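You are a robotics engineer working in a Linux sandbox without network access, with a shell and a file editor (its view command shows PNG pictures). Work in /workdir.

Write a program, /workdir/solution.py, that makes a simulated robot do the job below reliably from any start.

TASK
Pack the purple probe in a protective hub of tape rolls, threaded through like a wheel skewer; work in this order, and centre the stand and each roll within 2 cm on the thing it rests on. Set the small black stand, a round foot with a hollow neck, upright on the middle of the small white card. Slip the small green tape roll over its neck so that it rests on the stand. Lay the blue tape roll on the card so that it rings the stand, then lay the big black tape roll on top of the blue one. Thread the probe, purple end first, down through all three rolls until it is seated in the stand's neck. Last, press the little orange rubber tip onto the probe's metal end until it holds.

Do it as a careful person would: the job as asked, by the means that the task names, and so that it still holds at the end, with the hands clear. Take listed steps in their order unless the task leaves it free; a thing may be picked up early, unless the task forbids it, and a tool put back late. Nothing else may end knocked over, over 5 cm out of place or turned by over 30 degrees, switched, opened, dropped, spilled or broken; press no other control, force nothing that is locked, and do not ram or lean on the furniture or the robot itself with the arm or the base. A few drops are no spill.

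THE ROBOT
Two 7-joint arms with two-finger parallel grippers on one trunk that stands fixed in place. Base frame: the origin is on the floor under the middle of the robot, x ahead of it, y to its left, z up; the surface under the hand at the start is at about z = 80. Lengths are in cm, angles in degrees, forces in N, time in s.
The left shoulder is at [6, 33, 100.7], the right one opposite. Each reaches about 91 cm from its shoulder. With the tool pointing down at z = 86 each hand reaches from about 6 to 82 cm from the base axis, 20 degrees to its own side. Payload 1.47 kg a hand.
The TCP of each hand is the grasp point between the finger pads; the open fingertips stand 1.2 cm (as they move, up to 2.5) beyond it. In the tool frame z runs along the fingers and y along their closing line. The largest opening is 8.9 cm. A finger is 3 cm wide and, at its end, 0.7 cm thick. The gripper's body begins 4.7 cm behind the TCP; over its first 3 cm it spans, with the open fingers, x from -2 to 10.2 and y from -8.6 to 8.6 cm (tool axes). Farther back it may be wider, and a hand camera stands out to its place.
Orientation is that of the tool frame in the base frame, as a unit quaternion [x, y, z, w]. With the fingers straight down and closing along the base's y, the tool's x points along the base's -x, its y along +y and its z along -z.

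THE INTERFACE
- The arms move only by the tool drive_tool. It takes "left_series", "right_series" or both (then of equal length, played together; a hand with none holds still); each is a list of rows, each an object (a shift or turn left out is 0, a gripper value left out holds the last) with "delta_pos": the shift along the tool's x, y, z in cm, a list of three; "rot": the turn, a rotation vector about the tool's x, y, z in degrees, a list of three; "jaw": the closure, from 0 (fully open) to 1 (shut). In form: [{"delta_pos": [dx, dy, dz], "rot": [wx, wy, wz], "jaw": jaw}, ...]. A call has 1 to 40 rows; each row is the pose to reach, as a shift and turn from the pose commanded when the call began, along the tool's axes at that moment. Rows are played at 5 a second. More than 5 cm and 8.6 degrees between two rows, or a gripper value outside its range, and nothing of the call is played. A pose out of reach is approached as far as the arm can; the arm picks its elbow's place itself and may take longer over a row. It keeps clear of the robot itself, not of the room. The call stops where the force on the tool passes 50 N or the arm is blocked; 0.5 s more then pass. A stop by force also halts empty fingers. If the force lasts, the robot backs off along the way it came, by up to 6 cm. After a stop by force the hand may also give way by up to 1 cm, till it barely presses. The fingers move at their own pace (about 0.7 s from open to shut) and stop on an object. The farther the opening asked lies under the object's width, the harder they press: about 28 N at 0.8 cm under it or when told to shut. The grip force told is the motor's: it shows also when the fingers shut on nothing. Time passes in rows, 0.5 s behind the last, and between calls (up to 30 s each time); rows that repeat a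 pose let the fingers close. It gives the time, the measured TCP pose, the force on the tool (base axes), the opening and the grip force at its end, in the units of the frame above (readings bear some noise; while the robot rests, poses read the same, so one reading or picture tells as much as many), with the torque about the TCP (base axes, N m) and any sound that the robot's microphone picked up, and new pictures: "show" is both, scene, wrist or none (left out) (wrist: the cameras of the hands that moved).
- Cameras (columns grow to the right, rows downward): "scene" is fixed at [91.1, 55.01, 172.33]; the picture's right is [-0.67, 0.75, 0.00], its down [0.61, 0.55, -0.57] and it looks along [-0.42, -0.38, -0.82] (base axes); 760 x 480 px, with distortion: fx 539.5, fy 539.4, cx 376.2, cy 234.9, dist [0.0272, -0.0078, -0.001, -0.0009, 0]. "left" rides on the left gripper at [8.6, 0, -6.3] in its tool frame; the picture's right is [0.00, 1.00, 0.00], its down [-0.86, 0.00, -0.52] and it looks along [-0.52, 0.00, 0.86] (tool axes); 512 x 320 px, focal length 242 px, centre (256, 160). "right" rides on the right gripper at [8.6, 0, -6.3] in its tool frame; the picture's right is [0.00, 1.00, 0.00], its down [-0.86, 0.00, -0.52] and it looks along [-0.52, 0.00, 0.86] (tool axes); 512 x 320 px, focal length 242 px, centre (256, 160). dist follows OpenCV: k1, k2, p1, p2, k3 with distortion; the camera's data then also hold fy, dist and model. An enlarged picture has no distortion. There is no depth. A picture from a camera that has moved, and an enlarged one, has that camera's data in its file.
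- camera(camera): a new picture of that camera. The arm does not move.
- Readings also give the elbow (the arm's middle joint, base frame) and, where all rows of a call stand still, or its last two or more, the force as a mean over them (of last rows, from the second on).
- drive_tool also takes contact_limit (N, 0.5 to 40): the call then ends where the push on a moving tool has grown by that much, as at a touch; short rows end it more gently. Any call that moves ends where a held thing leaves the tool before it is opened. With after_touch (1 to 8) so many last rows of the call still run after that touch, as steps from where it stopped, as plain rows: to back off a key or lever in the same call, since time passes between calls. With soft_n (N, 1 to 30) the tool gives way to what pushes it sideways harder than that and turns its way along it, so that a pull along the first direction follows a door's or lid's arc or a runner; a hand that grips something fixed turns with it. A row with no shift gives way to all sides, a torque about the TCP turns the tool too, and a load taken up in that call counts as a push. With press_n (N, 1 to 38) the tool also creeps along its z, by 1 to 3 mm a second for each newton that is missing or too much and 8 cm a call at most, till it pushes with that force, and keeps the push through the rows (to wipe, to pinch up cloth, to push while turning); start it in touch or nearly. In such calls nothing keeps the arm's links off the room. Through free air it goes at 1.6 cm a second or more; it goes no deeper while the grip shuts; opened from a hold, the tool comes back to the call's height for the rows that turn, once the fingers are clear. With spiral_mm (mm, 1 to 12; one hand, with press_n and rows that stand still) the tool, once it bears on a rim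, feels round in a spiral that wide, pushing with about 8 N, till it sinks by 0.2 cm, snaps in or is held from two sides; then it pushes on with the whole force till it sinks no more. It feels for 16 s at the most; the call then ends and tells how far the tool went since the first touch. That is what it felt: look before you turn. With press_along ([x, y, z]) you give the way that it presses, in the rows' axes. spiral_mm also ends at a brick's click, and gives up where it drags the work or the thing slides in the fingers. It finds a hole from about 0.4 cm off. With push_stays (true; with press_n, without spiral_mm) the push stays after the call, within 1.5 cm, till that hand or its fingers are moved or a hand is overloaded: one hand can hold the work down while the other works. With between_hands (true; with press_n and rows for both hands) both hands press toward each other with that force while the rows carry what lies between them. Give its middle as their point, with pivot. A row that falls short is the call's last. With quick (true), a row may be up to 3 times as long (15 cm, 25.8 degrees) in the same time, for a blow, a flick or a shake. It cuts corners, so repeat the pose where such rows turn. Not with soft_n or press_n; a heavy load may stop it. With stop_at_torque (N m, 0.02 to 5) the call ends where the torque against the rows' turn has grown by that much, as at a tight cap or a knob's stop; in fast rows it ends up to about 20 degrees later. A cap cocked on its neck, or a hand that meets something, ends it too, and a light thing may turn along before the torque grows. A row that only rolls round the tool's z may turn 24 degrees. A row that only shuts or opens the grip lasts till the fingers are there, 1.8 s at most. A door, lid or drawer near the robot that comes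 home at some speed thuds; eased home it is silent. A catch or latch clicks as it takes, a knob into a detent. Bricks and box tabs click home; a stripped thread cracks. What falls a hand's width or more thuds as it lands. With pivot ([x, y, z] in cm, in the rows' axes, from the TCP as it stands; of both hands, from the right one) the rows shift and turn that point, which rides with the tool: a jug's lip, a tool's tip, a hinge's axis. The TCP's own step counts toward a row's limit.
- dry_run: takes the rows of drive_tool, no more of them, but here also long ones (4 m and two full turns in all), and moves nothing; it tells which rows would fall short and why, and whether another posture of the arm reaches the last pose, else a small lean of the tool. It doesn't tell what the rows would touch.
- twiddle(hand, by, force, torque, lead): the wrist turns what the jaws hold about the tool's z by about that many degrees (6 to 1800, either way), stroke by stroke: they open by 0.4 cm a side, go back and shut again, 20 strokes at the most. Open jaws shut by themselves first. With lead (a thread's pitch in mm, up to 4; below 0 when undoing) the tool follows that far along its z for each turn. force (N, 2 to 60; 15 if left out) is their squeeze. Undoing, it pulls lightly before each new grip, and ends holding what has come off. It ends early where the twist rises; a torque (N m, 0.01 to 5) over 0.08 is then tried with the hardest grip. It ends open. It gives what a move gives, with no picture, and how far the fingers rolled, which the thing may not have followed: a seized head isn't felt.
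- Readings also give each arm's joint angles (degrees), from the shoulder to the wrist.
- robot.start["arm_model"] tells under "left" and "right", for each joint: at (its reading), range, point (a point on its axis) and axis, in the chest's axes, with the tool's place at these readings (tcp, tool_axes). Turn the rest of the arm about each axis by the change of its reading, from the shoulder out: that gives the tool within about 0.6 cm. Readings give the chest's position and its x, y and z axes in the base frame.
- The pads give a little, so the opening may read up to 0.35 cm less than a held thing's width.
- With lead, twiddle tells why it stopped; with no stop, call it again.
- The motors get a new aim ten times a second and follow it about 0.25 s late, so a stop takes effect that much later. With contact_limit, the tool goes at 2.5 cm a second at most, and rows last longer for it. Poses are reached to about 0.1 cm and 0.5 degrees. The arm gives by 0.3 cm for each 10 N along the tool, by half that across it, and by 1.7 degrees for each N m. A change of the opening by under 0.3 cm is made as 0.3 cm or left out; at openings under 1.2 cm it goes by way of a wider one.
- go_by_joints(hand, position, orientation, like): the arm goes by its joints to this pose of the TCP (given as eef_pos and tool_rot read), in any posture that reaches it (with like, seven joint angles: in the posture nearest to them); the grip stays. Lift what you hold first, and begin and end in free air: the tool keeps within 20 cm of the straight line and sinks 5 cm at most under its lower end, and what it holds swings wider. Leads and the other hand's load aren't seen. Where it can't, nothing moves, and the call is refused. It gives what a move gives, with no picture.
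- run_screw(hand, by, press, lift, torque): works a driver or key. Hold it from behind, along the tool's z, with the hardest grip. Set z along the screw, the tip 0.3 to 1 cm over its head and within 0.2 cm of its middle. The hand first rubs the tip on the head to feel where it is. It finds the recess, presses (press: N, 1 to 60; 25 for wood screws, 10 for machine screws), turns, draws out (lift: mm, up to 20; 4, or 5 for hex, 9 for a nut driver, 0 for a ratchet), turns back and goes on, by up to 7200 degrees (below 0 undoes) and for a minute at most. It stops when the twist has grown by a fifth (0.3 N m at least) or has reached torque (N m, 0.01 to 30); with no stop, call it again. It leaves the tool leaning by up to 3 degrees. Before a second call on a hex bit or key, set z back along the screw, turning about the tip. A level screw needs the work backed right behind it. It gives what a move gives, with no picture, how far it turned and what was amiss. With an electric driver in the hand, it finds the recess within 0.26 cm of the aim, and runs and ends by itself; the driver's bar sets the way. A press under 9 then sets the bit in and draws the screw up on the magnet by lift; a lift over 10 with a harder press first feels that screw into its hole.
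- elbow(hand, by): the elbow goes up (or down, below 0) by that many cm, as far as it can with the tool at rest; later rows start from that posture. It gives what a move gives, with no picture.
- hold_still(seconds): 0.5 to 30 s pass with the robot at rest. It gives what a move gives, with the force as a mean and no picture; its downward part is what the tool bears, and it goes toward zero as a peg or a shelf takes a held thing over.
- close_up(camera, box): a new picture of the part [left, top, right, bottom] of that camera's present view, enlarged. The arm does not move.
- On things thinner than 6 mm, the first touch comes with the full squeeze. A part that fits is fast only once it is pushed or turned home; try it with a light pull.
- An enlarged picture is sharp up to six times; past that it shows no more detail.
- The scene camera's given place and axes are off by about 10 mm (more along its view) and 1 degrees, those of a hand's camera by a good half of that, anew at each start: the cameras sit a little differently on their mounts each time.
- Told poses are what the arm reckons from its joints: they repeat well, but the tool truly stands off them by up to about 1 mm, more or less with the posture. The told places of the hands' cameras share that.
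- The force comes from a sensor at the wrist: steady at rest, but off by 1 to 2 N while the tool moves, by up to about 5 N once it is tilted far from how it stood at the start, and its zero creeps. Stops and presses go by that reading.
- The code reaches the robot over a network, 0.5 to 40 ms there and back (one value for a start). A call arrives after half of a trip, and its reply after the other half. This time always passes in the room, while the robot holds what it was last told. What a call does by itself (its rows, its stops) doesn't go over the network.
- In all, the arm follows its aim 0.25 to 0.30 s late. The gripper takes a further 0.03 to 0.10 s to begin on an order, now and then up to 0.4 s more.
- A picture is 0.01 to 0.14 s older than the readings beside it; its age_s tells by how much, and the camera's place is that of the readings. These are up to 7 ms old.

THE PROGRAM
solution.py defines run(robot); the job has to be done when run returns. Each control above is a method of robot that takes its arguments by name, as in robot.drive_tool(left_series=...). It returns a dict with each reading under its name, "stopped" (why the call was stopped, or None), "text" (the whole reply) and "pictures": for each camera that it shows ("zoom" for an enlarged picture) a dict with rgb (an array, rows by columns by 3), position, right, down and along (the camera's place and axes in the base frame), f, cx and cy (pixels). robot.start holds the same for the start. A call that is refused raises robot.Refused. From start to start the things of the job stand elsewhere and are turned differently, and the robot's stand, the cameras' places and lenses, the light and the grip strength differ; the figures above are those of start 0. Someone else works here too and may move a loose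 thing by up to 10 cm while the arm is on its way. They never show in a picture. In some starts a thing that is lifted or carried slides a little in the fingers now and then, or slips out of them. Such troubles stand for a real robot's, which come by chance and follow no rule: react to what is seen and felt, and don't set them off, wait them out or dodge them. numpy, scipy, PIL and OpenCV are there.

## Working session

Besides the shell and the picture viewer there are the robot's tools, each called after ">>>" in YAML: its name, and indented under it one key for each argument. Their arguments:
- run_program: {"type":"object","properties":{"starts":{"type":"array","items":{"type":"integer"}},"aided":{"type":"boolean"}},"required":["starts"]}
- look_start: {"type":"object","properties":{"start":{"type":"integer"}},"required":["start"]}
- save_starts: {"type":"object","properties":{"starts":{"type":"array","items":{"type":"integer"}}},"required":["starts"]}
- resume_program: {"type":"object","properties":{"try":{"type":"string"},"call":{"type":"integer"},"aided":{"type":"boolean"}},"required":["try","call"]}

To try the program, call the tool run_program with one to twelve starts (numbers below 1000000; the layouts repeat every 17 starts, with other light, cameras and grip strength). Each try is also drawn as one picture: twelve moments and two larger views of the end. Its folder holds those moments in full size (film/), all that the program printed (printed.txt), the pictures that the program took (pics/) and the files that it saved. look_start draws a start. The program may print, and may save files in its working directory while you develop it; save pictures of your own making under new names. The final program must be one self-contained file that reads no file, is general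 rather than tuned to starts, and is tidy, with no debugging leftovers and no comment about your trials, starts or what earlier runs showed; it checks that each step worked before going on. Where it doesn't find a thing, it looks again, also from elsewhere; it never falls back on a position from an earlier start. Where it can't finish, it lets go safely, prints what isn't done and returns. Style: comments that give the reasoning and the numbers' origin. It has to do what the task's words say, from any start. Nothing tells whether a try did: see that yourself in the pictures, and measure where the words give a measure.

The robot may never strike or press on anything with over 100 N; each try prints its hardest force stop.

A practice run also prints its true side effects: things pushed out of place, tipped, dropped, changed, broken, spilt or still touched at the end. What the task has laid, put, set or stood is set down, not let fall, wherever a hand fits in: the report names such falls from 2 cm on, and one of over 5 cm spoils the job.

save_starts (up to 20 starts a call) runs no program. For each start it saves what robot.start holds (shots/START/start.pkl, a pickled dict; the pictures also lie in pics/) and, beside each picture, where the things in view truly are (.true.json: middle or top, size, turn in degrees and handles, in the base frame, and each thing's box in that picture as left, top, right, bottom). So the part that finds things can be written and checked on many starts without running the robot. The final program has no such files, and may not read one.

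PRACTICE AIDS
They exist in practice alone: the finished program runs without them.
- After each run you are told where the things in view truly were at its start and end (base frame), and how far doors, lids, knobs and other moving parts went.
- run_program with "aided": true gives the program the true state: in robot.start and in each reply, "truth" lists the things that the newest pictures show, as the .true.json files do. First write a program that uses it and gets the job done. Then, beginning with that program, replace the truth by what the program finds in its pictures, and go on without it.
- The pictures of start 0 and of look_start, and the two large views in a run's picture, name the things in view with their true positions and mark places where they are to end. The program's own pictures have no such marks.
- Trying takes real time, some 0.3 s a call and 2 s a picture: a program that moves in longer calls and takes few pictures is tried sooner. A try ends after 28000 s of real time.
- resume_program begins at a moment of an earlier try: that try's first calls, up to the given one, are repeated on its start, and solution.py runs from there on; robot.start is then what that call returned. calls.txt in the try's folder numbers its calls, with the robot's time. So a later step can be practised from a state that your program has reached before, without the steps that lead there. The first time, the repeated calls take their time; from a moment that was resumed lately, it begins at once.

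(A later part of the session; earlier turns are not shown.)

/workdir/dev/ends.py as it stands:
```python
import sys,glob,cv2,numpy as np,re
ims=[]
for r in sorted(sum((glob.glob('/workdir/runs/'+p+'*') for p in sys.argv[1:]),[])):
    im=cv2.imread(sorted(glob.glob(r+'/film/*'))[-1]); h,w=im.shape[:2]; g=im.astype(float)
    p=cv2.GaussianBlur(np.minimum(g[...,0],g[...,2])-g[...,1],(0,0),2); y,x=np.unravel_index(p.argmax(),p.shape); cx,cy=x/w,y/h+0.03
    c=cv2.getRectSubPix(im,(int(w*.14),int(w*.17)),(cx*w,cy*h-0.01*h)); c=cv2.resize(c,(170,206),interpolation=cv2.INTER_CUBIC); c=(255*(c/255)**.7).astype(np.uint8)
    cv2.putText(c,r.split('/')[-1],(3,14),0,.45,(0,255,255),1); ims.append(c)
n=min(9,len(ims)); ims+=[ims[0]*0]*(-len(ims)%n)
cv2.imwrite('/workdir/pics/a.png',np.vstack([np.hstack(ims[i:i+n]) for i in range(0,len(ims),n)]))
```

>>> run_program:
  starts: [232,233,234,235,236,237,238,239,240,241,242,243]

```text
start 232: the program ran to its end; ended at 332 s after 167 calls; force stops 0; side effects: none; picture: runs/060_start232/film.png
truly, at the start (base frame, cm): probe stand middle [65.4, 11.2, 82.7], turned 26.0 degrees; test log card middle [49.3, 12.9, 80.0], turned 113.0 degrees; insulating tape middle [51.7, 27.4, 80.9], turned 19.0 degrees; masking tape middle [54.6, 41.7, 81.2], turned -151.0 degrees; duct tape middle [43.0, -26.0, 82.4], turned -174.0 degrees; touch probe middle [45.6, -15.0, 80.8], turned -90.0 degrees; probe stand well top [65.4, 11.2, 80.8], turned 26.0 degrees; rubber tip middle [63.0, -7.0, 81.1], turned -90.0 degrees; meter switch middle [71.3, -21.7, 85.7], turned to 60.0 degrees (shut 0.0, open 60.0); log button middle [68.7, -28.5, 85.2], slid to -0.0 (shut 0.0, open 0.4); plus jog button middle [69.2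, 32.3, 85.6], slid to -0.0 (shut 0.0, open 0.4); tare button middle [72.5, -26.3, 85.2], slid to -0.0 (shut 0.0, open 0.4); minus jog button middle [69.2, 36.3, 85.6], slid to -0.0 (shut 0.0, open 0.4); clear button middle [72.5, -30.7, 85.2], slid to -0.0 (shut 0.0, open 0.4); sweep button middle [69.2, 40.7, 85.6], slid to -0.0 (shut 0.0, open 0.4); stop knob middle [74.3, 29.9, 87.9], slid to 0.0 (shut 0.0, open 0.8)
truly, at the end (base frame, cm): probe stand middle [49.4, 12.8, 82.8], turned 21.0 degrees; test log card middle [49.3, 12.9, 80.0], turned 113.0 degrees; insulating tape middle [49.3, 12.8, 82.3], turned 16.0 degrees; masking tape middle [49.1, 12.8, 81.3], turned -146.0 degrees; duct tape middle [49.1, 12.9, 85.0], turned -168.0 degrees; touch probe middle [49.2, 12.7, 87.3], turned -44.0 degrees; probe stand well top [49.4, 12.8, 80.9], turned 21.0 degrees; rubber tip middle [49.2, 12.7, 93.8], turned -84.0 degrees
truly, parts that move: meter switch turns from 0 (shut) to 60 (open) degrees: 60 at the start, 60 to 60 on the way, 60 at the end; log button slides from 0 (shut) to 4 (open) mm: -0 at the start, -0 to -0 on the way, -0 at the end; plus jog button slides from 0 (shut) to 4 (open) mm: -0 at the start, -0 to -0 on the way, -0 at the end; tare button slides from 0 (shut) to 4 (open) mm: -0 at the start, -0 to -0 on the way, -0 at the end; minus jog button slides from 0 (shut) to 4 (open) mm: -0 at the start, -0 to -0 on the way, -0 at the end; clear button slides from 0 (shut) to 4 (open) mm: -0 at the start, -0 to -0 on the way, -0 at the end; sweep button slides from 0 (shut) to 4 (open) mm: -0 at the start, -0 to -0 on the way, -0 at the end; stop knob slides from 0 (shut) to 8 (open) mm: 0 at the start, 0 to 0 on the way, 0 at the end
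set the stand on the card: done
slip the green roll over its neck: done
lay the blue roll round the stand: done
lay the black roll on the blue one: done
seat the probe in the neck: done
press the rubber tip onto the probe: done
All steps are done.

start 233: the program ran to its end; ended at 337 s after 165 calls; force stops 0; side effects: none; picture: runs/060_start233/film.png
truly, at the start (base frame, cm): probe stand middle [67.3, 3.0, 82.7], turned -66.0 degrees; test log card middle [49.8, 12.8, 80.0], turned -133.0 degrees; insulating tape middle [65.0, 15.6, 80.9], turned -104.0 degrees; masking tape middle [53.7, 50.0, 81.2], turned 68.0 degrees; duct tape middle [54.4, -41.6, 82.4], turned -105.0 degrees; touch probe middle [50.6, -15.0, 80.8], turned -90.0 degrees; probe stand well top [67.3, 3.0, 80.8], turned -66.0 degrees; rubber tip middle [68.0, -7.0, 81.1], turned -90.0 degrees
truly, at the end (base frame, cm): probe stand middle [49.7, 12.7, 82.8], turned -72.0 degrees; test log card middle [49.8, 12.8, 80.0], turned -133.0 degrees; insulating tape middle [50.0, 12.7, 82.3], turned -107.0 degrees; masking tape middle [49.4, 12.7, 81.3], turned 70.0 degrees; duct tape middle [49.7, 12.6, 85.0], turned -105.0 degrees; touch probe middle [49.6, 12.6, 87.3], turned -43.0 degrees; probe stand well top [49.7, 12.7, 80.9], turned -72.0 degrees; rubber tip middle [49.6, 12.6, 93.8], turned -85.0 degrees
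truly, parts that move: plus jog button slides from 0 (shut) to 4 (open) mm: -0 at the start, -0 to -0 on the way, -0 at the end; stop knob slides from 0 (shut) to 8 (open) mm: 0 at the start, 0 to 0 on the way, 0 at the end; minus jog button slides from 0 (shut) to 4 (open) mm: -0 at the start, -0 to -0 on the way, -0 at the end; sweep button slides from 0 (shut) to 4 (open) mm: -0 at the start, -0 to -0 on the way, -0 at the end; turntable turns from 0 (shut) to 90 (open) degrees: 90 at the start, 90 to 90 on the way, 90 at the end; force plate slides from 0 (shut) to 0 (open) mm: -0 at the start, -0 to -0 on the way, -0 at the end; angle dial turns from -120 (shut) to 120 (open) degrees: 120 at the start, 120 to 120 on the way, 120 at the end; home button slides from 0 (shut) to 4 (open) mm: -0 at the start, -0 to -0 on the way, -0 at the end
set the stand on the card: done
slip the green roll over its neck: done
lay the blue roll round the stand: done
lay the black roll on the blue one: done
seat the probe in the neck: done
press the rubber tip onto the probe: done
All steps are done.

start 234: the program ran to its end; ended at 360 s after 177 calls; force stops 0; side effects: none; picture: runs/060_start234/film.png
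truly, at the start (base frame, cm): probe stand middle [71.5, -0.3, 82.7], turned 135.0 degrees; test log card middle [53.0, -4.8, 80.0], turned 51.0 degrees; insulating tape middle [57.2, 11.3, 80.9], turned -84.0 degrees; masking tape middle [57.5, 42.7, 81.2], turned 77.0 degrees; duct tape middle [56.7, -39.1, 82.4], turned -18.0 degrees; touch probe middle [45.6, -20.0, 80.8], turned -90.0 degrees; probe stand well top [71.5, -0.3, 80.8], turned 135.0 degrees; plus jog button middle [69.2, 27.3, 85.6], slid to -0.0 (shut 0.0, open 0.4); minus jog button middle [69.2, 31.3, 85.6], slid to -0.0 (shut 0.0, open 0.4); sweep button middle [69.2, 35.7, 85.6], slid to -0.0 (shut 0.0, open 0.4); stop knob middle [74.3, 24.9, 87.9], slid to 0.0 (shut 0.0, open 0.8); home button middle [69.2, 39.7, 85.6], slid to -0.0 (shut 0.0, open 0.4); go button middle [69.2, 43.7, 85.6], slid to -0.0 (shut 0.0, open 0.4); rubber tip middle [63.0, -12.0, 81.1], turned -90.0 degrees; speed dial middle [73.9, 37.3, 86.1], turned to 40.0 degrees (shut -40.0, open 40.0); angle dial middle [78.1, 30.7, 86.1], turned to 120.0 degrees (shut -120.0, open 120.0)
truly, at the end (base frame, cm): probe stand middle [53.0, -4.8, 82.8], turned 135.0 degrees; test log card middle [53.0, -4.8, 80.0], turned 51.0 degrees; insulating tape middle [53.2, -4.9, 82.3], turned -84.0 degrees; masking tape middle [52.8, -4.6, 81.3], turned 70.0 degrees; duct tape middle [53.1, -4.4, 85.0], turned -15.0 degrees; touch probe middle [53.1, -4.7, 87.3], turned -33.0 degrees
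truly, parts that move: plus jog button slides from 0 (shut) to 4 (open) mm: -0 at the start, -0 to -0 on the way, -0 at the end; minus jog button slides from 0 (shut) to 4 (open) mm: -0 at the start, -0 to -0 on the way, -0 at the end; sweep button slides from 0 (shut) to 4 (open) mm: -0 at the start, -0 to -0 on the way, -0 at the end; stop knob slides from 0 (shut) to 8 (open) mm: 0 at the start, 0 to 0 on the way, 0 at the end; home button slides from 0 (shut) to 4 (open) mm: -0 at the start, -0 to -0 on the way, -0 at the end; go button slides from 0 (shut) to 4 (open) mm: -0 at the start, -0 to -0 on the way, -0 at the end; speed dial turns from -40 (shut) to 40 (open) degrees: 40 at the start, 40 to 40 on the way, 40 at the end; angle dial turns from -120 (shut) to 120 (open) degrees: 120 at the start, 120 to 120 on the way, 120 at the end
set the stand on the card: done
slip the green roll over its neck: done
lay the blue roll round the stand: done
lay the black roll on the blue one: done
seat the probe in the neck: done
press the rubber tip onto the probe: done
All steps are done.

start 235: the program ran to its end; ended at 383 s after 189 calls; force stops 0; side effects: none; picture: runs/060_start235/film.png
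truly, at the start (base frame, cm): probe stand middle [70.4, 4.5, 82.7], turned -111.0 degrees; test log card middle [47.1, 4.8, 80.0], turned 170.0 degrees; insulating tape middle [57.9, 17.4, 80.9], turned -24.0 degrees; masking tape middle [54.3, 32.1, 81.2], turned -44.0 degrees; duct tape middle [52.1, -36.7, 82.4], turned 45.0 degrees; touch probe middle [45.6, -15.0, 80.8], turned -90.0 degrees; probe stand well top [70.4, 4.5, 80.8], turned -111.0 degrees; rubber tip middle [63.0, -7.0, 81.1], turned -90.0 degrees; meter switch middle [71.3, -21.7, 85.7], turned to 60.0 degrees (shut 0.0, open 60.0); log button middle [68.7, -28.5, 85.2], slid to -0.0 (shut 0.0, open 0.4); tare button middle [72.5, -26.3, 85.2], slid to -0.0 (shut 0.0, open 0.4); clear button middle [72.5, -30.7, 85.2], slid to -0.0 (shut 0.0, open 0.4); unit dial middle [71.3, -35.3, 85.7], turned to -40.0 degrees (shut -40.0, open 40.0); plus jog button middle [69.2, 32.3, 85.6], slid to -0.0 (shut 0.0, open 0.4)
truly, at the end (base frame, cm): probe stand middle [47.1, 4.7, 82.8], turned -114.0 degrees; test log card middle [47.1, 4.8, 80.0], turned 171.0 degrees; insulating tape middle [47.3, 4.5, 82.3], turned -29.0 degrees; masking tape middle [47.1, 5.0, 81.3], turned -43.0 degrees; duct tape middle [47.4, 5.2, 85.0], turned 37.0 degrees; touch probe middle [47.2, 4.6, 87.3], turned -43.0 degrees; probe stand well top [47.1, 4.7, 80.9], turned -114.0 degrees
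truly, parts that move: meter switch turns from 0 (shut) to 60 (open) degrees: 60 at the start, 60 to 60 on the way, 60 at the end; log button slides from 0 (shut) to 4 (open) mm: -0 at the start, -0 to -0 on the way, -0 at the end; tare button slides from 0 (shut) to 4 (open) mm: -0 at the start, -0 to -0 on the way, -0 at the end; clear button slides from 0 (shut) to 4 (open) mm: -0 at the start, -0 to -0 on the way, -0 at the end; unit dial turns from -40 (shut) to 40 (open) degrees: -40 at the start, -40 to -40 on the way, -40 at the end; plus jog button slides from 0 (shut) to 4 (open) mm: -0 at the start, -0 to -0 on the way, -0 at the end; stop knob slides from 0 (shut) to 8 (open) mm: 0 at the start, 0 to 0 on the way, 0 at the end; minus jog button slides from 0 (shut) to 4 (open) mm: -0 at the start, -0 to -0 on the way, -0 at the end
set the stand on the card: done
slip the green roll over its neck: done
the blue roll slipped out of the fingers; trying again
lay the blue roll round the stand: done
lay the black roll on the blue one: done
seat the probe in the neck: done
press the rubber tip onto the probe: done
All steps are done.

start 236: the program ran to its end; ended at 386 s after 179 calls; force stops 0; side effects: none; picture: runs/060_start236/film.png
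truly, at the start (base frame, cm): probe stand middle [76.4, 7.5, 82.7], turned 11.0 degrees; test log card middle [50.7, 18.1, 80.0], turned 47.0 degrees; insulating tape middle [48.9, 3.0, 80.9], turned 66.0 degrees; masking tape middle [58.4, 36.5, 81.2], turned -29.0 degrees; duct tape middle [59.9, -44.7, 82.4], turned -157.0 degrees; touch probe middle [50.6, -15.0, 80.8], turned -90.0 degrees; probe stand well top [76.4, 7.5, 80.8], turned 11.0 degrees; rubber tip middle [68.0, -7.0, 81.1], turned -90.0 degrees
truly, at the end (base frame, cm): probe stand middle [50.7, 18.1, 82.8], turned 3.0 degrees; test log card middle [50.7, 18.1, 80.0], turned 47.0 degrees; insulating tape middle [51.0, 18.1, 82.3], turned 63.0 degrees; masking tape middle [50.7, 18.0, 81.3], turned -28.0 degrees; duct tape middle [50.8, 17.3, 85.0], turned -149.0 degrees; touch probe middle [50.5, 18.1, 87.3], turned 177.0 degrees; rubber tip middle [50.5, 18.1, 93.8], turned -20.0 degrees
truly, parts that move: plus jog button slides from 0 (shut) to 4 (open) mm: -0 at the start, -0 to -0 on the way, -0 at the end; stop knob slides from 0 (shut) to 8 (open) mm: 0 at the start, 0 to 0 on the way, 0 at the end; minus jog button slides from 0 (shut) to 4 (open) mm: -0 at the start, -0 to -0 on the way, -0 at the end; sweep button slides from 0 (shut) to 4 (open) mm: -0 at the start, -0 to -0 on the way, -0 at the end; angle dial turns from -120 (shut) to 120 (open) degrees: 120 at the start, 120 to 120 on the way, 120 at the end; speed dial turns from -40 (shut) to 40 (open) degrees: 40 at the start, 40 to 40 on the way, 40 at the end; turntable turns from 0 (shut) to 90 (open) degrees: 90 at the start, 90 to 90 on the way, 90 at the end; force plate slides from 0 (shut) to 0 (open) mm: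 -0 at the start, -0 to -0 on the way, -0 at the end
set the stand on the card: done
slip the green roll over its neck: done
lay the blue roll round the stand: done
lay the black roll on the blue one: done
seat the probe in the neck: done
press the rubber tip onto the probe: done
All steps are done.

start 237: the program ran to its end; ended at 1595 s after 834 calls; force stops 0; side effects: none; picture: runs/060_start237/film.png
truly, at the start (base frame, cm): probe stand middle [75.1, 5.5, 82.7], turned -130.0 degrees; test log card middle [54.2, 17.6, 80.0], turned -113.0 degrees; insulating tape middle [64.6, 42.5, 80.9], turned 93.0 degrees; masking tape middle [68.7, 19.9, 81.2], turned 75.0 degrees; duct tape middle [53.0, -44.6, 82.4], turned 162.0 degrees; touch probe middle [50.6, -10.0, 80.8], turned -90.0 degrees; probe stand well top [75.1, 5.5, 80.8], turned -130.0 degrees; rubber tip middle [68.0, -2.0, 81.1], turned -90.0 degrees; log button middle [73.7, -23.5, 85.2], slid to -0.0 (shut 0.0, open 0.4); meter switch middle [76.3, -16.7, 85.7], turned to 60.0 degrees (shut 0.0, open 60.0); tare button middle [77.5, -21.3, 85.2], slid to -0.0 (shut 0.0, open 0.4); clear button middle [77.5, -25.7, 85.2], slid to -0.0 (shut 0.0, open 0.4); unit dial middle [76.3, -30.3, 85.7], turned to -40.0 degrees (shut -40.0, open 40.0); plus jog button middle [74.2, 37.3, 85.6], slid to -0.0 (shut 0.0, open 0.4); minus jog button middle [74.2, 41.3, 85.6], slid to -0.0 (shut 0.0, open 0.4); stop knob middle [79.3, 34.9, 87.9], slid to 0.0 (shut 0.0, open 0.8)
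truly, at the end (base frame, cm): probe stand middle [54.3, 17.5, 82.8], turned -121.0 degrees; test log card middle [54.2, 17.6, 80.0], turned -113.0 degrees; insulating tape middle [54.5, 17.6, 82.3], turned 46.0 degrees; masking tape middle [54.0, 17.4, 81.3], turned 74.0 degrees; duct tape middle [54.1, -19.2, 82.4], turned -129.0 degrees; touch probe middle [54.0, -4.5, 80.8], turned -91.0 degrees; probe stand well top [54.3, 17.5, 80.9], turned -121.0 degrees
truly, parts that move: log button slides from 0 (shut) to 4 (open) mm: -0 at the start, -0 to -0 on the way, -0 at the end; meter switch turns from 0 (shut) to 60 (open) degrees: 60 at the start, 60 to 60 on the way, 60 at the end; tare button slides from 0 (shut) to 4 (open) mm: -0 at the start, -0 to -0 on the way, -0 at the end; clear button slides from 0 (shut) to 4 (open) mm: -0 at the start, -0 to -0 on the way, -0 at the end; unit dial turns from -40 (shut) to 40 (open) degrees: -40 at the start, -40 to -40 on the way, -40 at the end; plus jog button slides from 0 (shut) to 4 (open) mm: -0 at the start, -0 to -0 on the way, -0 at the end; minus jog button slides from 0 (shut) to 4 (open) mm: -0 at the start, -0 to -0 on the way, -0 at the end; stop knob slides from 0 (shut) to 8 (open) mm: 0 at the start, 0 to 0 on the way, 0 at the end
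set the stand on the card: done
slip the green roll over its neck: done
lay the blue roll round the stand: done
the black roll slipped out of the fingers; trying again
lay the black roll on the blue one: done
seat the probe in the neck: done
the rubber tip slipped out of the fingers; trying again
press the rubber tip onto the probe: not yet
lay the black roll on the blue one: not yet
lay the black roll on the blue one: not yet
lay the black roll on the blue one: not yet
lay the black roll on the blue one: not yet
lay the black roll on the blue one: not yet
lay the black roll on the blue one: not yet
lay the black roll on the blue one: not yet
lay the black roll on the blue one: not yet
lay the black roll on the blue one: not yet
lay the black roll on the blue one: not yet
lay the black roll on the blue one: not yet
lay the black roll on the blue one: not yet
lay the black roll on the blue one: not yet
lay the black roll on the blue one: not yet
lay the black roll on the blue one: not yet
lay the black roll on the blue one: not yet
Stopped: too many attempts came to nothing.
Not done: lay the black roll on the blue one; seat the probe in the neck; press the rubber tip onto the probe.

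start 238: the program ran to its end; ended at 375 s after 180 calls; force stops 0; side effects: none; picture: runs/060_start238/film.png
truly, at the start (base frame, cm): probe stand middle [69.8, 9.5, 82.7], turned -131.0 degrees; test log card middle [55.7, 7.7, 80.0], turned 77.0 degrees; insulating tape middle [49.7, 24.5, 80.9], turned 8.0 degrees; masking tape middle [60.2, 51.9, 81.2], turned -163.0 degrees; duct tape middle [45.9, -38.3, 82.4], turned 57.0 degrees; touch probe middle [45.6, -10.0, 80.8], turned -90.0 degrees; probe stand well top [69.8, 9.5, 80.8], turned -131.0 degrees; rubber tip middle [63.0, -2.0, 81.1], turned -90.0 degrees; meter switch middle [71.3, -16.7, 85.7], turned to 60.0 degrees (shut 0.0, open 60.0); log button middle [68.7, -23.5, 85.2], slid to -0.0 (shut 0.0, open 0.4); tare button middle [72.5, -21.3, 85.2], slid to -0.0 (shut 0.0, open 0.4); clear button middle [72.5, -25.7, 85.2], slid to -0.0 (shut 0.0, open 0.4)
truly, at the end (base frame, cm): probe stand middle [55.7, 7.6, 82.8], turned -124.0 degrees; test log card middle [55.7, 7.7, 80.0], turned 77.0 degrees; insulating tape middle [55.7, 7.7, 82.3], turned 9.0 degrees; masking tape middle [55.4, 7.5, 81.3], turned -162.0 degrees; duct tape middle [55.7, 7.8, 85.0], turned 59.0 degrees; touch probe middle [55.6, 7.5, 87.3], turned -30.0 degrees; probe stand well top [55.7, 7.6, 80.9], turned -124.0 degrees
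truly, parts that move: meter switch turns from 0 (shut) to 60 (open) degrees: 60 at the start, 60 to 60 on the way, 60 at the end; log button slides from 0 (shut) to 4 (open) mm: -0 at the start, -0 to -0 on the way, -0 at the end; tare button slides from 0 (shut) to 4 (open) mm: -0 at the start, -0 to -0 on the way, -0 at the end; clear button slides from 0 (shut) to 4 (open) mm: -0 at the start, -0 to -0 on the way, -0 at the end; turntable turns from 0 (shut) to 90 (open) degrees: 90 at the start, 90 to 90 on the way, 90 at the end; force plate slides from 0 (shut) to 0 (open) mm: -0 at the start, -0 to -0 on the way, -0 at the end; stop knob slides from 0 (shut) to 8 (open) mm: 0 at the start, 0 to 0 on the way, 0 at the end; plus jog button slides from 0 (shut) to 4 (open) mm: -0 at the start, -0 to -0 on the way, -0 at the end
set the stand on the card: done
slip the green roll over its neck: done
lay the blue roll round the stand: done
lay the black roll on the blue one: done
seat the probe in the neck: done
press the rubber tip onto the probe: done
All steps are done.

start 239: the program ran to its end; ended at 325 s after 159 calls; force stops 0; side effects: none; picture: runs/060_start239/film.png
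truly, at the start (base frame, cm): probe stand middle [57.3, 3.0, 82.7], turned -107.0 degrees; test log card middle [47.8, -10.4, 80.0], turned 159.0 degrees; insulating tape middle [38.9, 8.6, 80.9], turned -64.0 degrees; masking tape middle [51.0, 20.3, 81.2], turned 100.0 degrees; duct tape middle [49.0, -53.9, 82.4], turned -165.0 degrees; touch probe middle [40.6, -20.0, 80.8], turned -90.0 degrees; probe stand well top [57.3, 3.0, 80.8], turned -107.0 degrees; rubber tip middle [58.0, -12.0, 81.1], turned -90.0 degrees; meter switch middle [66.3, -26.7, 85.7], turned to 60.0 degrees (shut 0.0, open 60.0); log button middle [63.7, -33.5, 85.2], slid to -0.0 (shut 0.0, open 0.4); tare button middle [67.5, -31.3, 85.2], slid to -0.0 (shut 0.0, open 0.4); clear button middle [67.5, -35.7, 85.2], slid to -0.0 (shut 0.0, open 0.4); unit dial middle [66.3, -40.3, 85.7], turned to -40.0 degrees (shut -40.0, open 40.0); plus jog button middle [64.2, 27.3, 85.6], slid to -0.0 (shut 0.0, open 0.4); minus jog button middle [64.2, 31.3, 85.6], slid to -0.0 (shut 0.0, open 0.4); stop knob middle [69.3, 24.9, 87.9], slid to 0.0 (shut 0.0, open 0.8)
truly, at the end (base frame, cm): probe stand middle [48.0, -10.3, 82.8], turned -111.0 degrees; test log card middle [47.8, -10.4, 80.0], turned 160.0 degrees; insulating tape middle [48.4, -10.3, 82.3], turned -64.0 degrees; masking tape middle [48.2, -10.2, 81.3], turned 102.0 degrees; duct tape middle [48.4, -9.8, 85.0], turned -173.0 degrees; touch probe middle [48.2, -10.3, 87.3], turned -27.0 degrees; probe stand well top [48.0, -10.3, 80.9], turned -111.0 degrees; go button middle [64.2, 43.7, 85.6], slid to -0.0 (shut 0.0, open 0.4); home button middle [64.2, 39.7, 85.6], slid to -0.0 (shut 0.0, open 0.4); sweep button middle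 [64.2, 35.7, 85.6], slid to -0.0 (shut 0.0, open 0.4); 20 g test weight middle [64.0, -51.3, 81.9], turned -90.0 degrees; log button middle [63.7, -33.5, 85.2], slid to -0.0 (shut 0.0, open 0.4); 50 g test weight middle [64.0, -54.1, 82.2], turned -90.0 degrees; unit dial middle [66.3, -40.3, 85.7], turned to -40.0 degrees (shut -40.0, open 40.0); 100 g test weight middle [64.0, -57.5, 82.6], turned -90.0 degrees; rubber tip middle [48.2, -10.3, 93.8], turned -77.0 degrees
truly, parts that move: meter switch turns from 0 (shut) to 60 (open) degrees: 60 at the start, 60 to 60 on the way, 60 at the end; log button slides from 0 (shut) to 4 (open) mm: -0 at the start, -0 to -0 on the way, -0 at the end; tare button slides from 0 (shut) to 4 (open) mm: -0 at the start, -0 to -0 on the way, -0 at the end; clear button slides from 0 (shut) to 4 (open) mm: -0 at the start, -0 to -0 on the way, -0 at the end; unit dial turns from -40 (shut) to 40 (open) degrees: -40 at the start, -40 to -40 on the way, -40 at the end; plus jog button slides from 0 (shut) to 4 (open) mm: -0 at the start, -0 to -0 on the way, -0 at the end; minus jog button slides from 0 (shut) to 4 (open) mm: -0 at the start, -0 to -0 on the way, -0 at the end; stop knob slides from 0 (shut) to 8 (open) mm: 0 at the start, 0 to 0 on the way, 0 at the end
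set the stand on the card: done
slip the green roll over its neck: done
lay the blue roll round the stand: done
lay the black roll on the blue one: done
seat the probe in the neck: done
press the rubber tip onto the probe: done
All steps are done.

start 240: the program ran to its end; ended at 356 s after 177 calls; force stops 0; side effects: none; picture: runs/060_start240/film.png
truly, at the start (base frame, cm): probe stand middle [72.5, 26.4, 82.8], turned 88.0 degrees; test log card middle [44.8, 9.5, 80.0], turned -179.0 degrees; insulating tape middle [62.5, 11.2, 80.9], turned -23.0 degrees; masking tape middle [49.4, 27.8, 81.2], turned 111.0 degrees; duct tape middle [45.7, -44.0, 82.4], turned -84.0 degrees; touch probe middle [45.6, -10.0, 80.8], turned -90.0 degrees; probe stand well top [72.6, 26.4, 80.9], turned 88.0 degrees; rubber tip middle [63.0, -2.0, 81.1], turned -90.0 degrees; log button middle [68.7, -23.5, 85.2], slid to -0.0 (shut 0.0, open 0.4); meter switch middle [71.3, -16.7, 85.7], turned to 60.0 degrees (shut 0.0, open 60.0); tare button middle [72.5, -21.3, 85.2], slid to -0.0 (shut 0.0, open 0.4); clear button middle [72.5, -25.7, 85.2], slid to -0.0 (shut 0.0, open 0.4); unit dial middle [71.3, -30.3, 85.7], turned to -40.0 degrees (shut -40.0, open 40.0); go button middle [69.2, 53.7, 85.6], slid to -0.0 (shut 0.0, open 0.4)
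truly, at the end (base frame, cm): probe stand middle [45.0, 9.4, 82.8], turned 83.0 degrees; test log card middle [44.8, 9.5, 80.0], turned -179.0 degrees; insulating tape middle [45.4, 9.4, 82.3], turned -28.0 degrees; masking tape middle [44.7, 9.5, 81.3], turned 109.0 degrees; duct tape middle [45.1, 9.5, 85.0], turned -87.0 degrees; touch probe middle [45.0, 9.6, 87.3], turned -135.0 degrees; probe stand well top [45.0, 9.4, 80.9], turned 83.0 degrees; rubber tip middle [45.0, 9.6, 93.8], turned -80.0 degrees
truly, parts that move: log button slides from 0 (shut) to 4 (open) mm: -0 at the start, -0 to -0 on the way, -0 at the end; meter switch turns from 0 (shut) to 60 (open) degrees: 60 at the start, 60 to 60 on the way, 60 at the end; tare button slides from 0 (shut) to 4 (open) mm: -0 at the start, -0 to -0 on the way, -0 at the end; clear button slides from 0 (shut) to 4 (open) mm: -0 at the start, -0 to -0 on the way, -0 at the end; unit dial turns from -40 (shut) to 40 (open) degrees: -40 at the start, -40 to -40 on the way, -40 at the end; go button slides from 0 (shut) to 4 (open) mm: -0 at the start, -0 to -0 on the way, -0 at the end; stop knob slides from 0 (shut) to 8 (open) mm: 0 at the start, 0 to 0 on the way, 0 at the end; plus jog button slides from 0 (shut) to 4 (open) mm: -0 at the start, -0 to -0 on the way, -0 at the end
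set the stand on the card: done
slip the green roll over its neck: done
lay the blue roll round the stand: done
lay the black roll on the blue one: done
seat the probe in the neck: done
press the rubber tip onto the probe: done
All steps are done.

start 241: the program ran to its end; ended at 369 s after 180 calls; force stops 0; side effects: none; picture: runs/060_start241/film.png
truly, at the start (base frame, cm): probe stand middle [61.9, 7.3, 82.7], turned 26.0 degrees; test log card middle [39.9, -3.5, 80.0], turned 28.0 degrees; insulating tape middle [38.7, 9.3, 80.9], turned 133.0 degrees; masking tape middle [54.2, 35.9, 81.2], turned 4.0 degrees; duct tape middle [43.7, -39.3, 82.4], turned -167.0 degrees; touch probe middle [40.6, -15.0, 80.8], turned -90.0 degrees; probe stand well top [61.9, 7.3, 80.8], turned 26.0 degrees; rubber tip middle [58.0, -7.0, 81.1], turned -90.0 degrees; meter switch middle [66.3, -21.7, 85.7], turned to 60.0 degrees (shut 0.0, open 60.0); log button middle [63.7, -28.5, 85.2], slid to -0.0 (shut 0.0, open 0.4); tare button middle [67.5, -26.3, 85.2], slid to -0.0 (shut 0.0, open 0.4); plus jog button middle [64.2, 32.3, 85.6], slid to -0.0 (shut 0.0, open 0.4); clear button middle [67.5, -30.7, 85.2], slid to -0.0 (shut 0.0, open 0.4); stop knob middle [69.3, 29.9, 87.9], slid to 0.0 (shut 0.0, open 0.8); unit dial middle [66.3, -35.3, 85.7], turned to -40.0 degrees (shut -40.0, open 40.0)
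truly, at the end (base frame, cm): probe stand middle [40.3, -3.6, 82.8], turned 34.0 degrees; test log card middle [39.9, -3.5, 80.0], turned 28.0 degrees; insulating tape middle [40.5, -3.6, 82.3], turned 132.0 degrees; masking tape middle [40.0, -3.5, 81.3], turned 0.0 degrees; duct tape middle [40.5, -3.7, 85.0], turned -168.0 degrees; touch probe middle [40.4, -3.7, 87.3], turned -51.0 degrees; go button middle [64.2, 48.7, 85.6], slid to -0.0 (shut 0.0, open 0.4); home button middle [64.2, 44.7, 85.6], slid to -0.0 (shut 0.0, open 0.4); sweep button middle [64.2, 40.7, 85.6], slid to -0.0 (shut 0.0, open 0.4); minus jog button middle [64.2, 36.3, 85.6], slid to -0.0 (shut 0.0, open 0.4); 100 g test weight middle [64.0, -52.5, 82.6], turned -90.0 degrees; 50 g test weight middle [64.0, -49.1, 82.2], turned -90.0 degrees; 20 g test weight middle [64.0, -46.3, 81.9], turned -90.0 degrees; 200 g test weight middle [64.0, -56.5, 83.1], turned -90.0 degrees; weight block middle [64.0, -51.9, 80.8], turned -90.0 degrees; plus jog button middle [64.2, 32.3, 85.6], slid to -0.0 (shut 0.0, open 0.4)
truly, parts that move: meter switch turns from 0 (shut) to 60 (open) degrees: 60 at the start, 60 to 60 on the way, 60 at the end; log button slides from 0 (shut) to 4 (open) mm: -0 at the start, -0 to -0 on the way, -0 at the end; tare button slides from 0 (shut) to 4 (open) mm: -0 at the start, -0 to -0 on the way, -0 at the end; plus jog button slides from 0 (shut) to 4 (open) mm: -0 at the start, -0 to -0 on the way, -0 at the end; clear button slides from 0 (shut) to 4 (open) mm: -0 at the start, -0 to -0 on the way, -0 at the end; stop knob slides from 0 (shut) to 8 (open) mm: 0 at the start, 0 to 0 on the way, 0 at the end; unit dial turns from -40 (shut) to 40 (open) degrees: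 -40 at the start, -40 to -40 on the way, -40 at the end; minus jog button slides from 0 (shut) to 4 (open) mm: -0 at the start, -0 to -0 on the way, -0 at the end
set the stand on the card: done
slip the green roll over its neck: done
lay the blue roll round the stand: done
lay the black roll on the blue one: done
seat the probe in the neck: done
press the rubber tip onto the probe: done
All steps are done.

start 242: the program ran to its end; ended at 365 s after 177 calls; force stops 0; side effects: none; picture: runs/060_start242/film.png
truly, at the start (base frame, cm): probe stand middle [63.0, 12.7, 82.7], turned -66.0 degrees; test log card middle [46.6, 4.4, 80.0], turned 107.0 degrees; insulating tape middle [55.6, 28.4, 80.9], turned -40.0 degrees; masking tape middle [49.6, 43.9, 81.2], turned -132.0 degrees; duct tape middle [48.5, -19.3, 82.4], turned -82.0 degrees; touch probe middle [40.6, -10.0, 80.8], turned -90.0 degrees; probe stand well top [63.0, 12.7, 80.8], turned -66.0 degrees; rubber tip middle [58.0, -2.0, 81.1], turned -90.0 degrees; meter switch middle [66.3, -16.7, 85.7], turned to 60.0 degrees (shut 0.0, open 60.0); log button middle [63.7, -23.5, 85.2], slid to -0.0 (shut 0.0, open 0.4); tare button middle [67.5, -21.3, 85.2], slid to -0.0 (shut 0.0, open 0.4); plus jog button middle [64.2, 37.3, 85.6], slid to -0.0 (shut 0.0, open 0.4); minus jog button middle [64.2, 41.3, 85.6], slid to -0.0 (shut 0.0, open 0.4); clear button middle [67.5, -25.7, 85.2], slid to -0.0 (shut 0.0, open 0.4); sweep button middle [64.2, 45.7, 85.6], slid to -0.0 (shut 0.0, open 0.4); stop knob middle [69.3, 34.9, 87.9], slid to 0.0 (shut 0.0, open 0.8)
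truly, at the end (base frame, cm): probe stand middle [46.6, 4.4, 82.8], turned -68.0 degrees; test log card middle [46.6, 4.4, 80.0], turned 107.0 degrees; insulating tape middle [46.9, 4.3, 82.3], turned -43.0 degrees; masking tape middle [46.3, 4.3, 81.3], turned -130.0 degrees; duct tape middle [46.9, 4.7, 85.0], turned -81.0 degrees; touch probe middle [46.6, 4.5, 87.3], turned -47.0 degrees; home button middle [64.2, 49.7, 85.6], slid to -0.0 (shut 0.0, open 0.4); sweep button middle [64.2, 45.7, 85.6], slid to -0.0 (shut 0.0, open 0.4); go button middle [64.2, 53.7, 85.6], slid to -0.0 (shut 0.0, open 0.4); minus jog button middle [64.2, 41.3, 85.6], slid to -0.0 (shut 0.0, open 0.4); plus jog button middle [64.2, 37.3, 85.6], slid to -0.0 (shut 0.0, open 0.4); 200 g test weight middle [64.0, -51.5, 83.1], turned -90.0 degrees; 100 g test weight middle [64.0, -47.5, 82.6], turned -90.0 degrees; 50 g test weight middle [64.0, -44.1, 82.2], turned -90.0 degrees; 20 g test weight middle [64.0, -41.3, 81.9], turned -90.0 degrees; 500 g test weight middle [63.5, -60.0, 83.1], turned -90.0 degrees
truly, parts that move: meter switch turns from 0 (shut) to 60 (open) degrees: 60 at the start, 60 to 60 on the way, 60 at the end; log button slides from 0 (shut) to 4 (open) mm: -0 at the start, -0 to -0 on the way, -0 at the end; tare button slides from 0 (shut) to 4 (open) mm: -0 at the start, -0 to -0 on the way, -0 at the end; plus jog button slides from 0 (shut) to 4 (open) mm: -0 at the start, -0 to -0 on the way, -0 at the end; minus jog button slides from 0 (shut) to 4 (open) mm: -0 at the start, -0 to -0 on the way, -0 at the end; clear button slides from 0 (shut) to 4 (open) mm: -0 at the start, -0 to -0 on the way, -0 at the end; sweep button slides from 0 (shut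) to 4 (open) mm: -0 at the start, -0 to -0 on the way, -0 at the end; stop knob slides from 0 (shut) to 8 (open) mm: 0 at the start, 0 to 0 on the way, 0 at the end
set the stand on the card: done
slip the green roll over its neck: done
lay the blue roll round the stand: done
lay the black roll on the blue one: done
seat the probe in the neck: done
press the rubber tip onto the probe: done
All steps are done.

start 243: the program ran to its end; ended at 358 s after 175 calls; force stops 0; side effects: none; picture: runs/060_start243/film.png
truly, at the start (base frame, cm): probe stand middle [69.5, -1.4, 82.7], turned 80.0 degrees; test log card middle [51.6, 3.2, 80.0], turned -73.0 degrees; insulating tape middle [62.0, 26.2, 80.9], turned 18.0 degrees; masking tape middle [47.5, 18.0, 81.2], turned -102.0 degrees; duct tape middle [47.7, -31.5, 82.4], turned -128.0 degrees; touch probe middle [45.6, -20.0, 80.8], turned -90.0 degrees; probe stand well top [69.5, -1.4, 80.8], turned 80.0 degrees; rubber tip middle [63.0, -12.0, 81.1], turned -90.0 degrees; plus jog button middle [69.2, 27.3, 85.6], slid to -0.0 (shut 0.0, open 0.4); meter switch middle [71.3, -26.7, 85.7], turned to 60.0 degrees (shut 0.0, open 60.0); minus jog button middle [69.2, 31.3, 85.6], slid to -0.0 (shut 0.0, open 0.4); log button middle [68.7, -33.5, 85.2], slid to -0.0 (shut 0.0, open 0.4); stop knob middle [74.3, 24.9, 87.9], slid to 0.0 (shut 0.0, open 0.8); sweep button middle [69.2, 35.7, 85.6], slid to -0.0 (shut 0.0, open 0.4); home button middle [69.2, 39.7, 85.6], slid to -0.0 (shut 0.0, open 0.4); speed dial middle [73.9, 37.3, 86.1], turned to 40.0 degrees (shut -40.0, open 40.0)
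truly, at the end (base frame, cm): probe stand middle [51.6, 3.1, 82.8], turned 82.0 degrees; test log card middle [51.6, 3.2, 80.0], turned -73.0 degrees; insulating tape middle [51.7, 2.9, 82.3], turned 34.0 degrees; masking tape middle [51.4, 3.4, 81.3], turned -105.0 degrees; duct tape middle [51.6, 3.5, 85.0], turned -133.0 degrees; touch probe middle [51.6, 3.0, 87.3], turned -29.0 degrees; probe stand well top [51.6, 3.1, 80.9], turned 82.0 degrees
truly, parts that move: plus jog button slides from 0 (shut) to 4 (open) mm: -0 at the start, -0 to -0 on the way, -0 at the end; meter switch turns from 0 (shut) to 60 (open) degrees: 60 at the start, 60 to 60 on the way, 60 at the end; minus jog button slides from 0 (shut) to 4 (open) mm: -0 at the start, -0 to -0 on the way, -0 at the end; log button slides from 0 (shut) to 4 (open) mm: -0 at the start, -0 to -0 on the way, -0 at the end; stop knob slides from 0 (shut) to 8 (open) mm: 0 at the start, 0 to 0 on the way, 0 at the end; sweep button slides from 0 (shut) to 4 (open) mm: -0 at the start, -0 to -0 on the way, -0 at the end; home button slides from 0 (shut) to 4 (open) mm: -0 at the start, -0 to -0 on the way, -0 at the end; speed dial turns from -40 (shut) to 40 (open) degrees: 40 at the start, 40 to 40 on the way, 40 at the end
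set the stand on the card: done
slip the green roll over its neck: done
lay the blue roll round the stand: done
lay the black roll on the blue one: done
seat the probe in the neck: done
press the rubber tip onto the probe: done
All steps are done.
```

View /workdir/runs/060_start237/film.png

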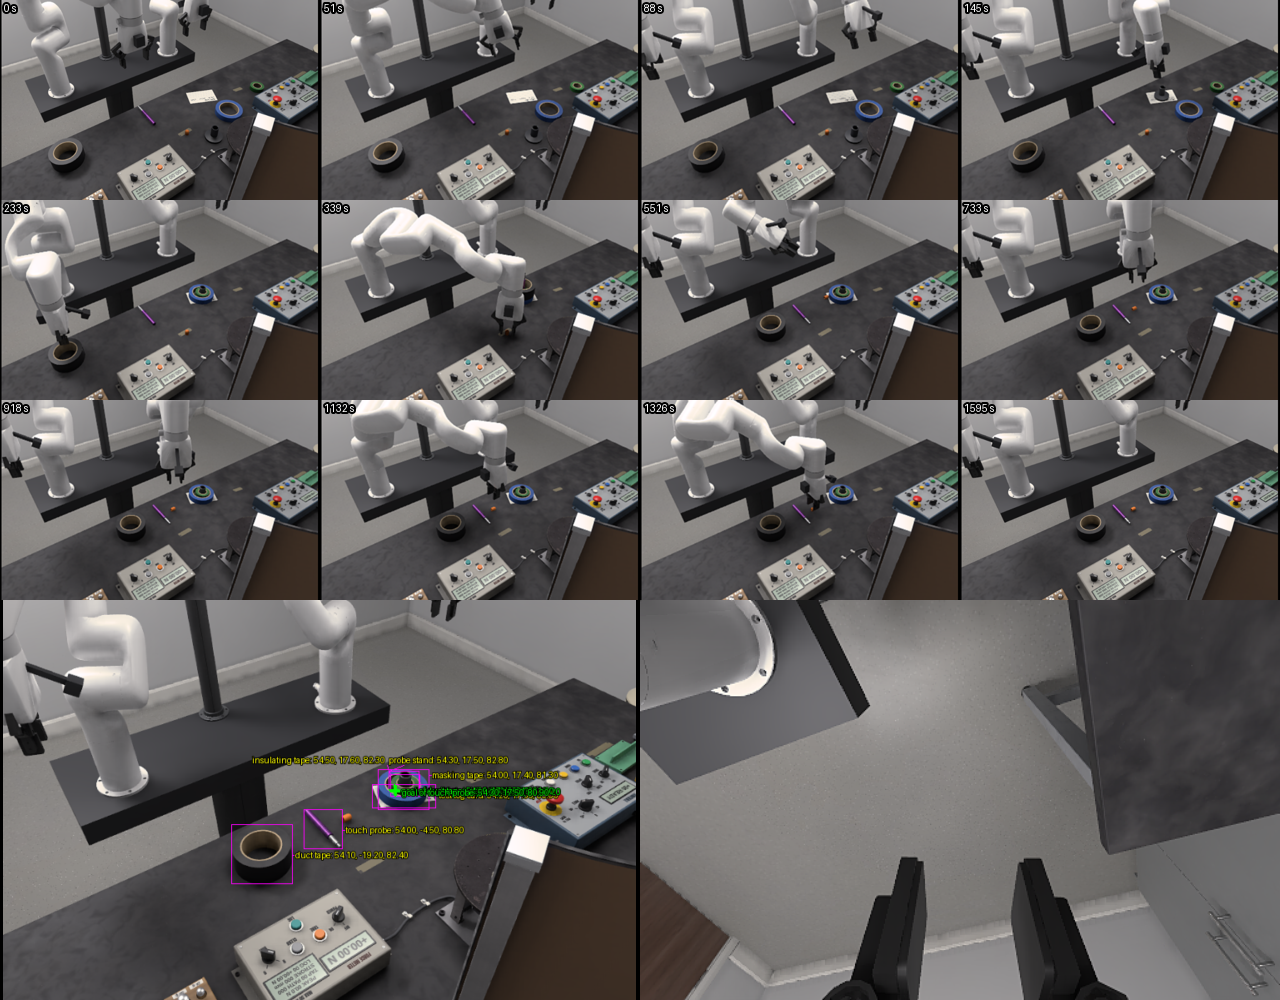

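```bash
cd /workdir; ls runs/060_start237 | head; ls runs/060_start237/pics | wc -l; sed -n 195,330p runs/060_start237/calls.txt | cut -c1-150; python3 dev/ends.py 060
```

```text
calls.txt
film
film.png
pics
printed.txt
solution.py
638
195 409.4 s drive_tool
196 414.5 s drive_tool
197 418.4 s drive_tool
198 419.6 s drive_tool
199 421.5 s drive_tool
200 425.4 s drive_tool
201 427.6 s go_by_joints
202 428.7 s drive_tool
203 428.7 s camera
204 430.1 s drive_tool
205 430.1 s camera
206 430.2 s close_up
207 432.6 s drive_tool
208 432.6 s camera
209 432.6 s close_up
210 435.0 s drive_tool
211 435.0 s camera
212 435.0 s close_up
213 438.1 s drive_tool
214 438.1 s camera
215 438.1 s close_up
216 440.7 s drive_tool
217 440.7 s camera
218 440.8 s close_up
219 457.7 s drive_tool
220 461.3 s go_by_joints
221 465.6 s drive_tool
222 465.6 s camera
223 466.8 s drive_tool
224 466.9 s camera
225 466.9 s close_up
226 469.3 s drive_tool
227 469.3 s camera
228 469.3 s close_up
229 470.7 s drive_tool
230 473.5 s go_by_joints
231 474.9 s drive_tool
232 474.9 s camera
233 474.9 s close_up
234 477.7 s drive_tool
235 477.7 s camera
236 477.8 s close_up
237 480.4 s drive_tool
238 480.4 s camera
239 496.1 s drive_tool
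240 497.3 s drive_tool
241 497.3 s close_up
242 501.7 s drive_tool
243 501.7 s close_up
244 507.1 s drive_tool
245 508.4 s drive_tool
246 510.0 s drive_tool
247 515.7 s drive_tool
248 519.2 s drive_tool
249 520.4 s drive_tool
250 522.8 s drive_tool
251 524.9 s drive_tool
252 529.8 s go_by_joints
253 533.6 s drive_tool
254 533.6 s camera
255 535.6 s close_up
256 538.6 s go_by_joints
257 543.0 s drive_tool
258 543.0 s camera
259 544.2 s drive_tool
260 544.2 s camera
261 544.2 s close_up
262 546.6 s drive_tool
263 546.6 s camera
264 546.6 s close_up
265 548.0 s drive_tool
266 550.9 s go_by_joints
267 552.2 s drive_tool
268 552.2 s camera
269 552.2 s close_up
270 555.1 s drive_tool
271 555.1 s camera
272 555.1 s close_up
273 557.7 s drive_tool
274 557.7 s camera
275 557.7 s close_up
276 572.9 s drive_tool
277 574.1 s drive_tool
278 574.1 s close_up
279 577.8 s drive_tool
280 577.8 s close_up
281 580.6 s drive_tool
282 582.0 s drive_tool
283 583.5 s drive_tool
284 587.1 s drive_tool
285 590.9 s drive_tool
286 592.0 s drive_tool
287 594.2 s drive_tool
288 597.8 s drive_tool
289 597.8 s camera
290 599.0 s drive_tool
291 599.0 s camera
292 599.0 s close_up
293 601.4 s drive_tool
294 601.4 s camera
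295 601.4 s close_up
296 604.6 s drive_tool
297 604.6 s camera
298 604.7 s close_up
299 607.6 s drive_tool
300 607.6 s camera
301 607.7 s close_up
302 610.4 s drive_tool
303 610.4 s camera
304 610.4 s close_up
305 623.5 s drive_tool
306 625.7 s go_by_joints
307 631.5 s drive_tool
308 632.5 s drive_tool
309 632.5 s close_up
310 636.0 s drive_tool
311 636.0 s close_up
312 638.9 s drive_tool
313 640.3 s drive_tool
314 641.8 s drive_tool
315 643.7 s drive_tool
316 647.6 s drive_tool
317 648.8 s drive_tool
318 650.9 s drive_tool
319 653.1 s drive_tool
320 655.1 s go_by_joints
321 659.0 s go_by_joints
322 660.1 s drive_tool
323 660.1 s camera
324 661.3 s drive_tool
325 661.3 s camera
326 661.4 s close_up
327 664.0 s drive_tool
328 664.0 s camera
329 664.0 s close_up
330 667.2 s drive_tool
```

```bash
cd /workdir; ls runs/060_start237/pics | grep png | sed -n 60,140p | tr '\n' ' '; python3 - <<'EOF'
import glob,cv2,numpy as np,os
fs=sorted(glob.glob('/workdir/runs/060_start237/pics/*.png'))
print(len(fs))
cam=[f for f in fs if 'zoom' not in f]
print([os.path.basename(f) for f in cam][20:80])
EOF
```

```text
191_zoom.png 193_zoom.png 204_left.png 207_left.png 208_zoom.png 210_left.png 211_zoom.png 213_left.png 214_zoom.png 216_left.png 217_zoom.png 220_left.png 227_zoom.png 229_zoom.png 243_right.png 245_right.png 246_zoom.png 248_right.png 249_zoom.png 251_right.png 252_zoom.png 254_right.png 255_zoom.png 257_right.png 258_zoom.png 263_left.png 265_left.png 266_zoom.png 268_left.png 269_zoom.png 273_left.png 274_zoom.png 276_left.png 277_zoom.png 279_left.png 283_zoom.png 285_zoom.png 297_right.png 298_zoom.png 301_left.png 303_left.png 304_zoom.png 306_left.png 307_zoom.png 312_left.png 313_zoom.png 315_left.png 316_zoom.png 318_left.png 319_zoom.png 322_zoom.png 324_zoom.png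 334_left.png 336_left.png 337_zoom.png 339_left.png 340_zoom.png 342_left.png 343_zoom.png 345_left.png 346_zoom.png 348_left.png 349_zoom.png 355_zoom.png 357_zoom.png 370_left.png 372_left.png 373_zoom.png 375_left.png 376_zoom.png 378_left.png 379_zoom.png 381_left.png 382_zoom.png 384_left.png 385_zoom.png 391_zoom.png 393_zoom.png 405_left.png 407_left.png 408_zoom.png 319
['050_right.png', '054_left.png', '055_left.png', '066_right.png', '149_right.png', '163_right.png', '204_left.png', '207_left.png', '210_left.png', '213_left.png', '216_left.png', '220_left.png', '243_right.png', '245_right.png', '248_right.png', '251_right.png', '254_right.png', '257_right.png', '263_left.png', '265_left.png', '268_left.png', '273_left.png', '276_left.png', '279_left.png', '297_right.png', '301_left.png', '303_left.png', '306_left.png', '312_left.png', '315_left.png', '318_left.png', '334_left.png', '336_left.png', '339_left.png', '342_left.png', '345_left.png', '348_left.png', '370_left.png', '372_left.png', '375_left.png', '378_left.png', '381_left.png', '384_left.png', '405_left.png', '407_left.png', '410_left.png', '413_left.png', '417_left.png', '420_left.png', '441_left.png', '443_left.png', '446_left.png', '449_left.png', '452_left.png', '455_left.png', '476_left.png', '478_left.png', '481_left.png', '484_left.png', '487_left.png']
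```

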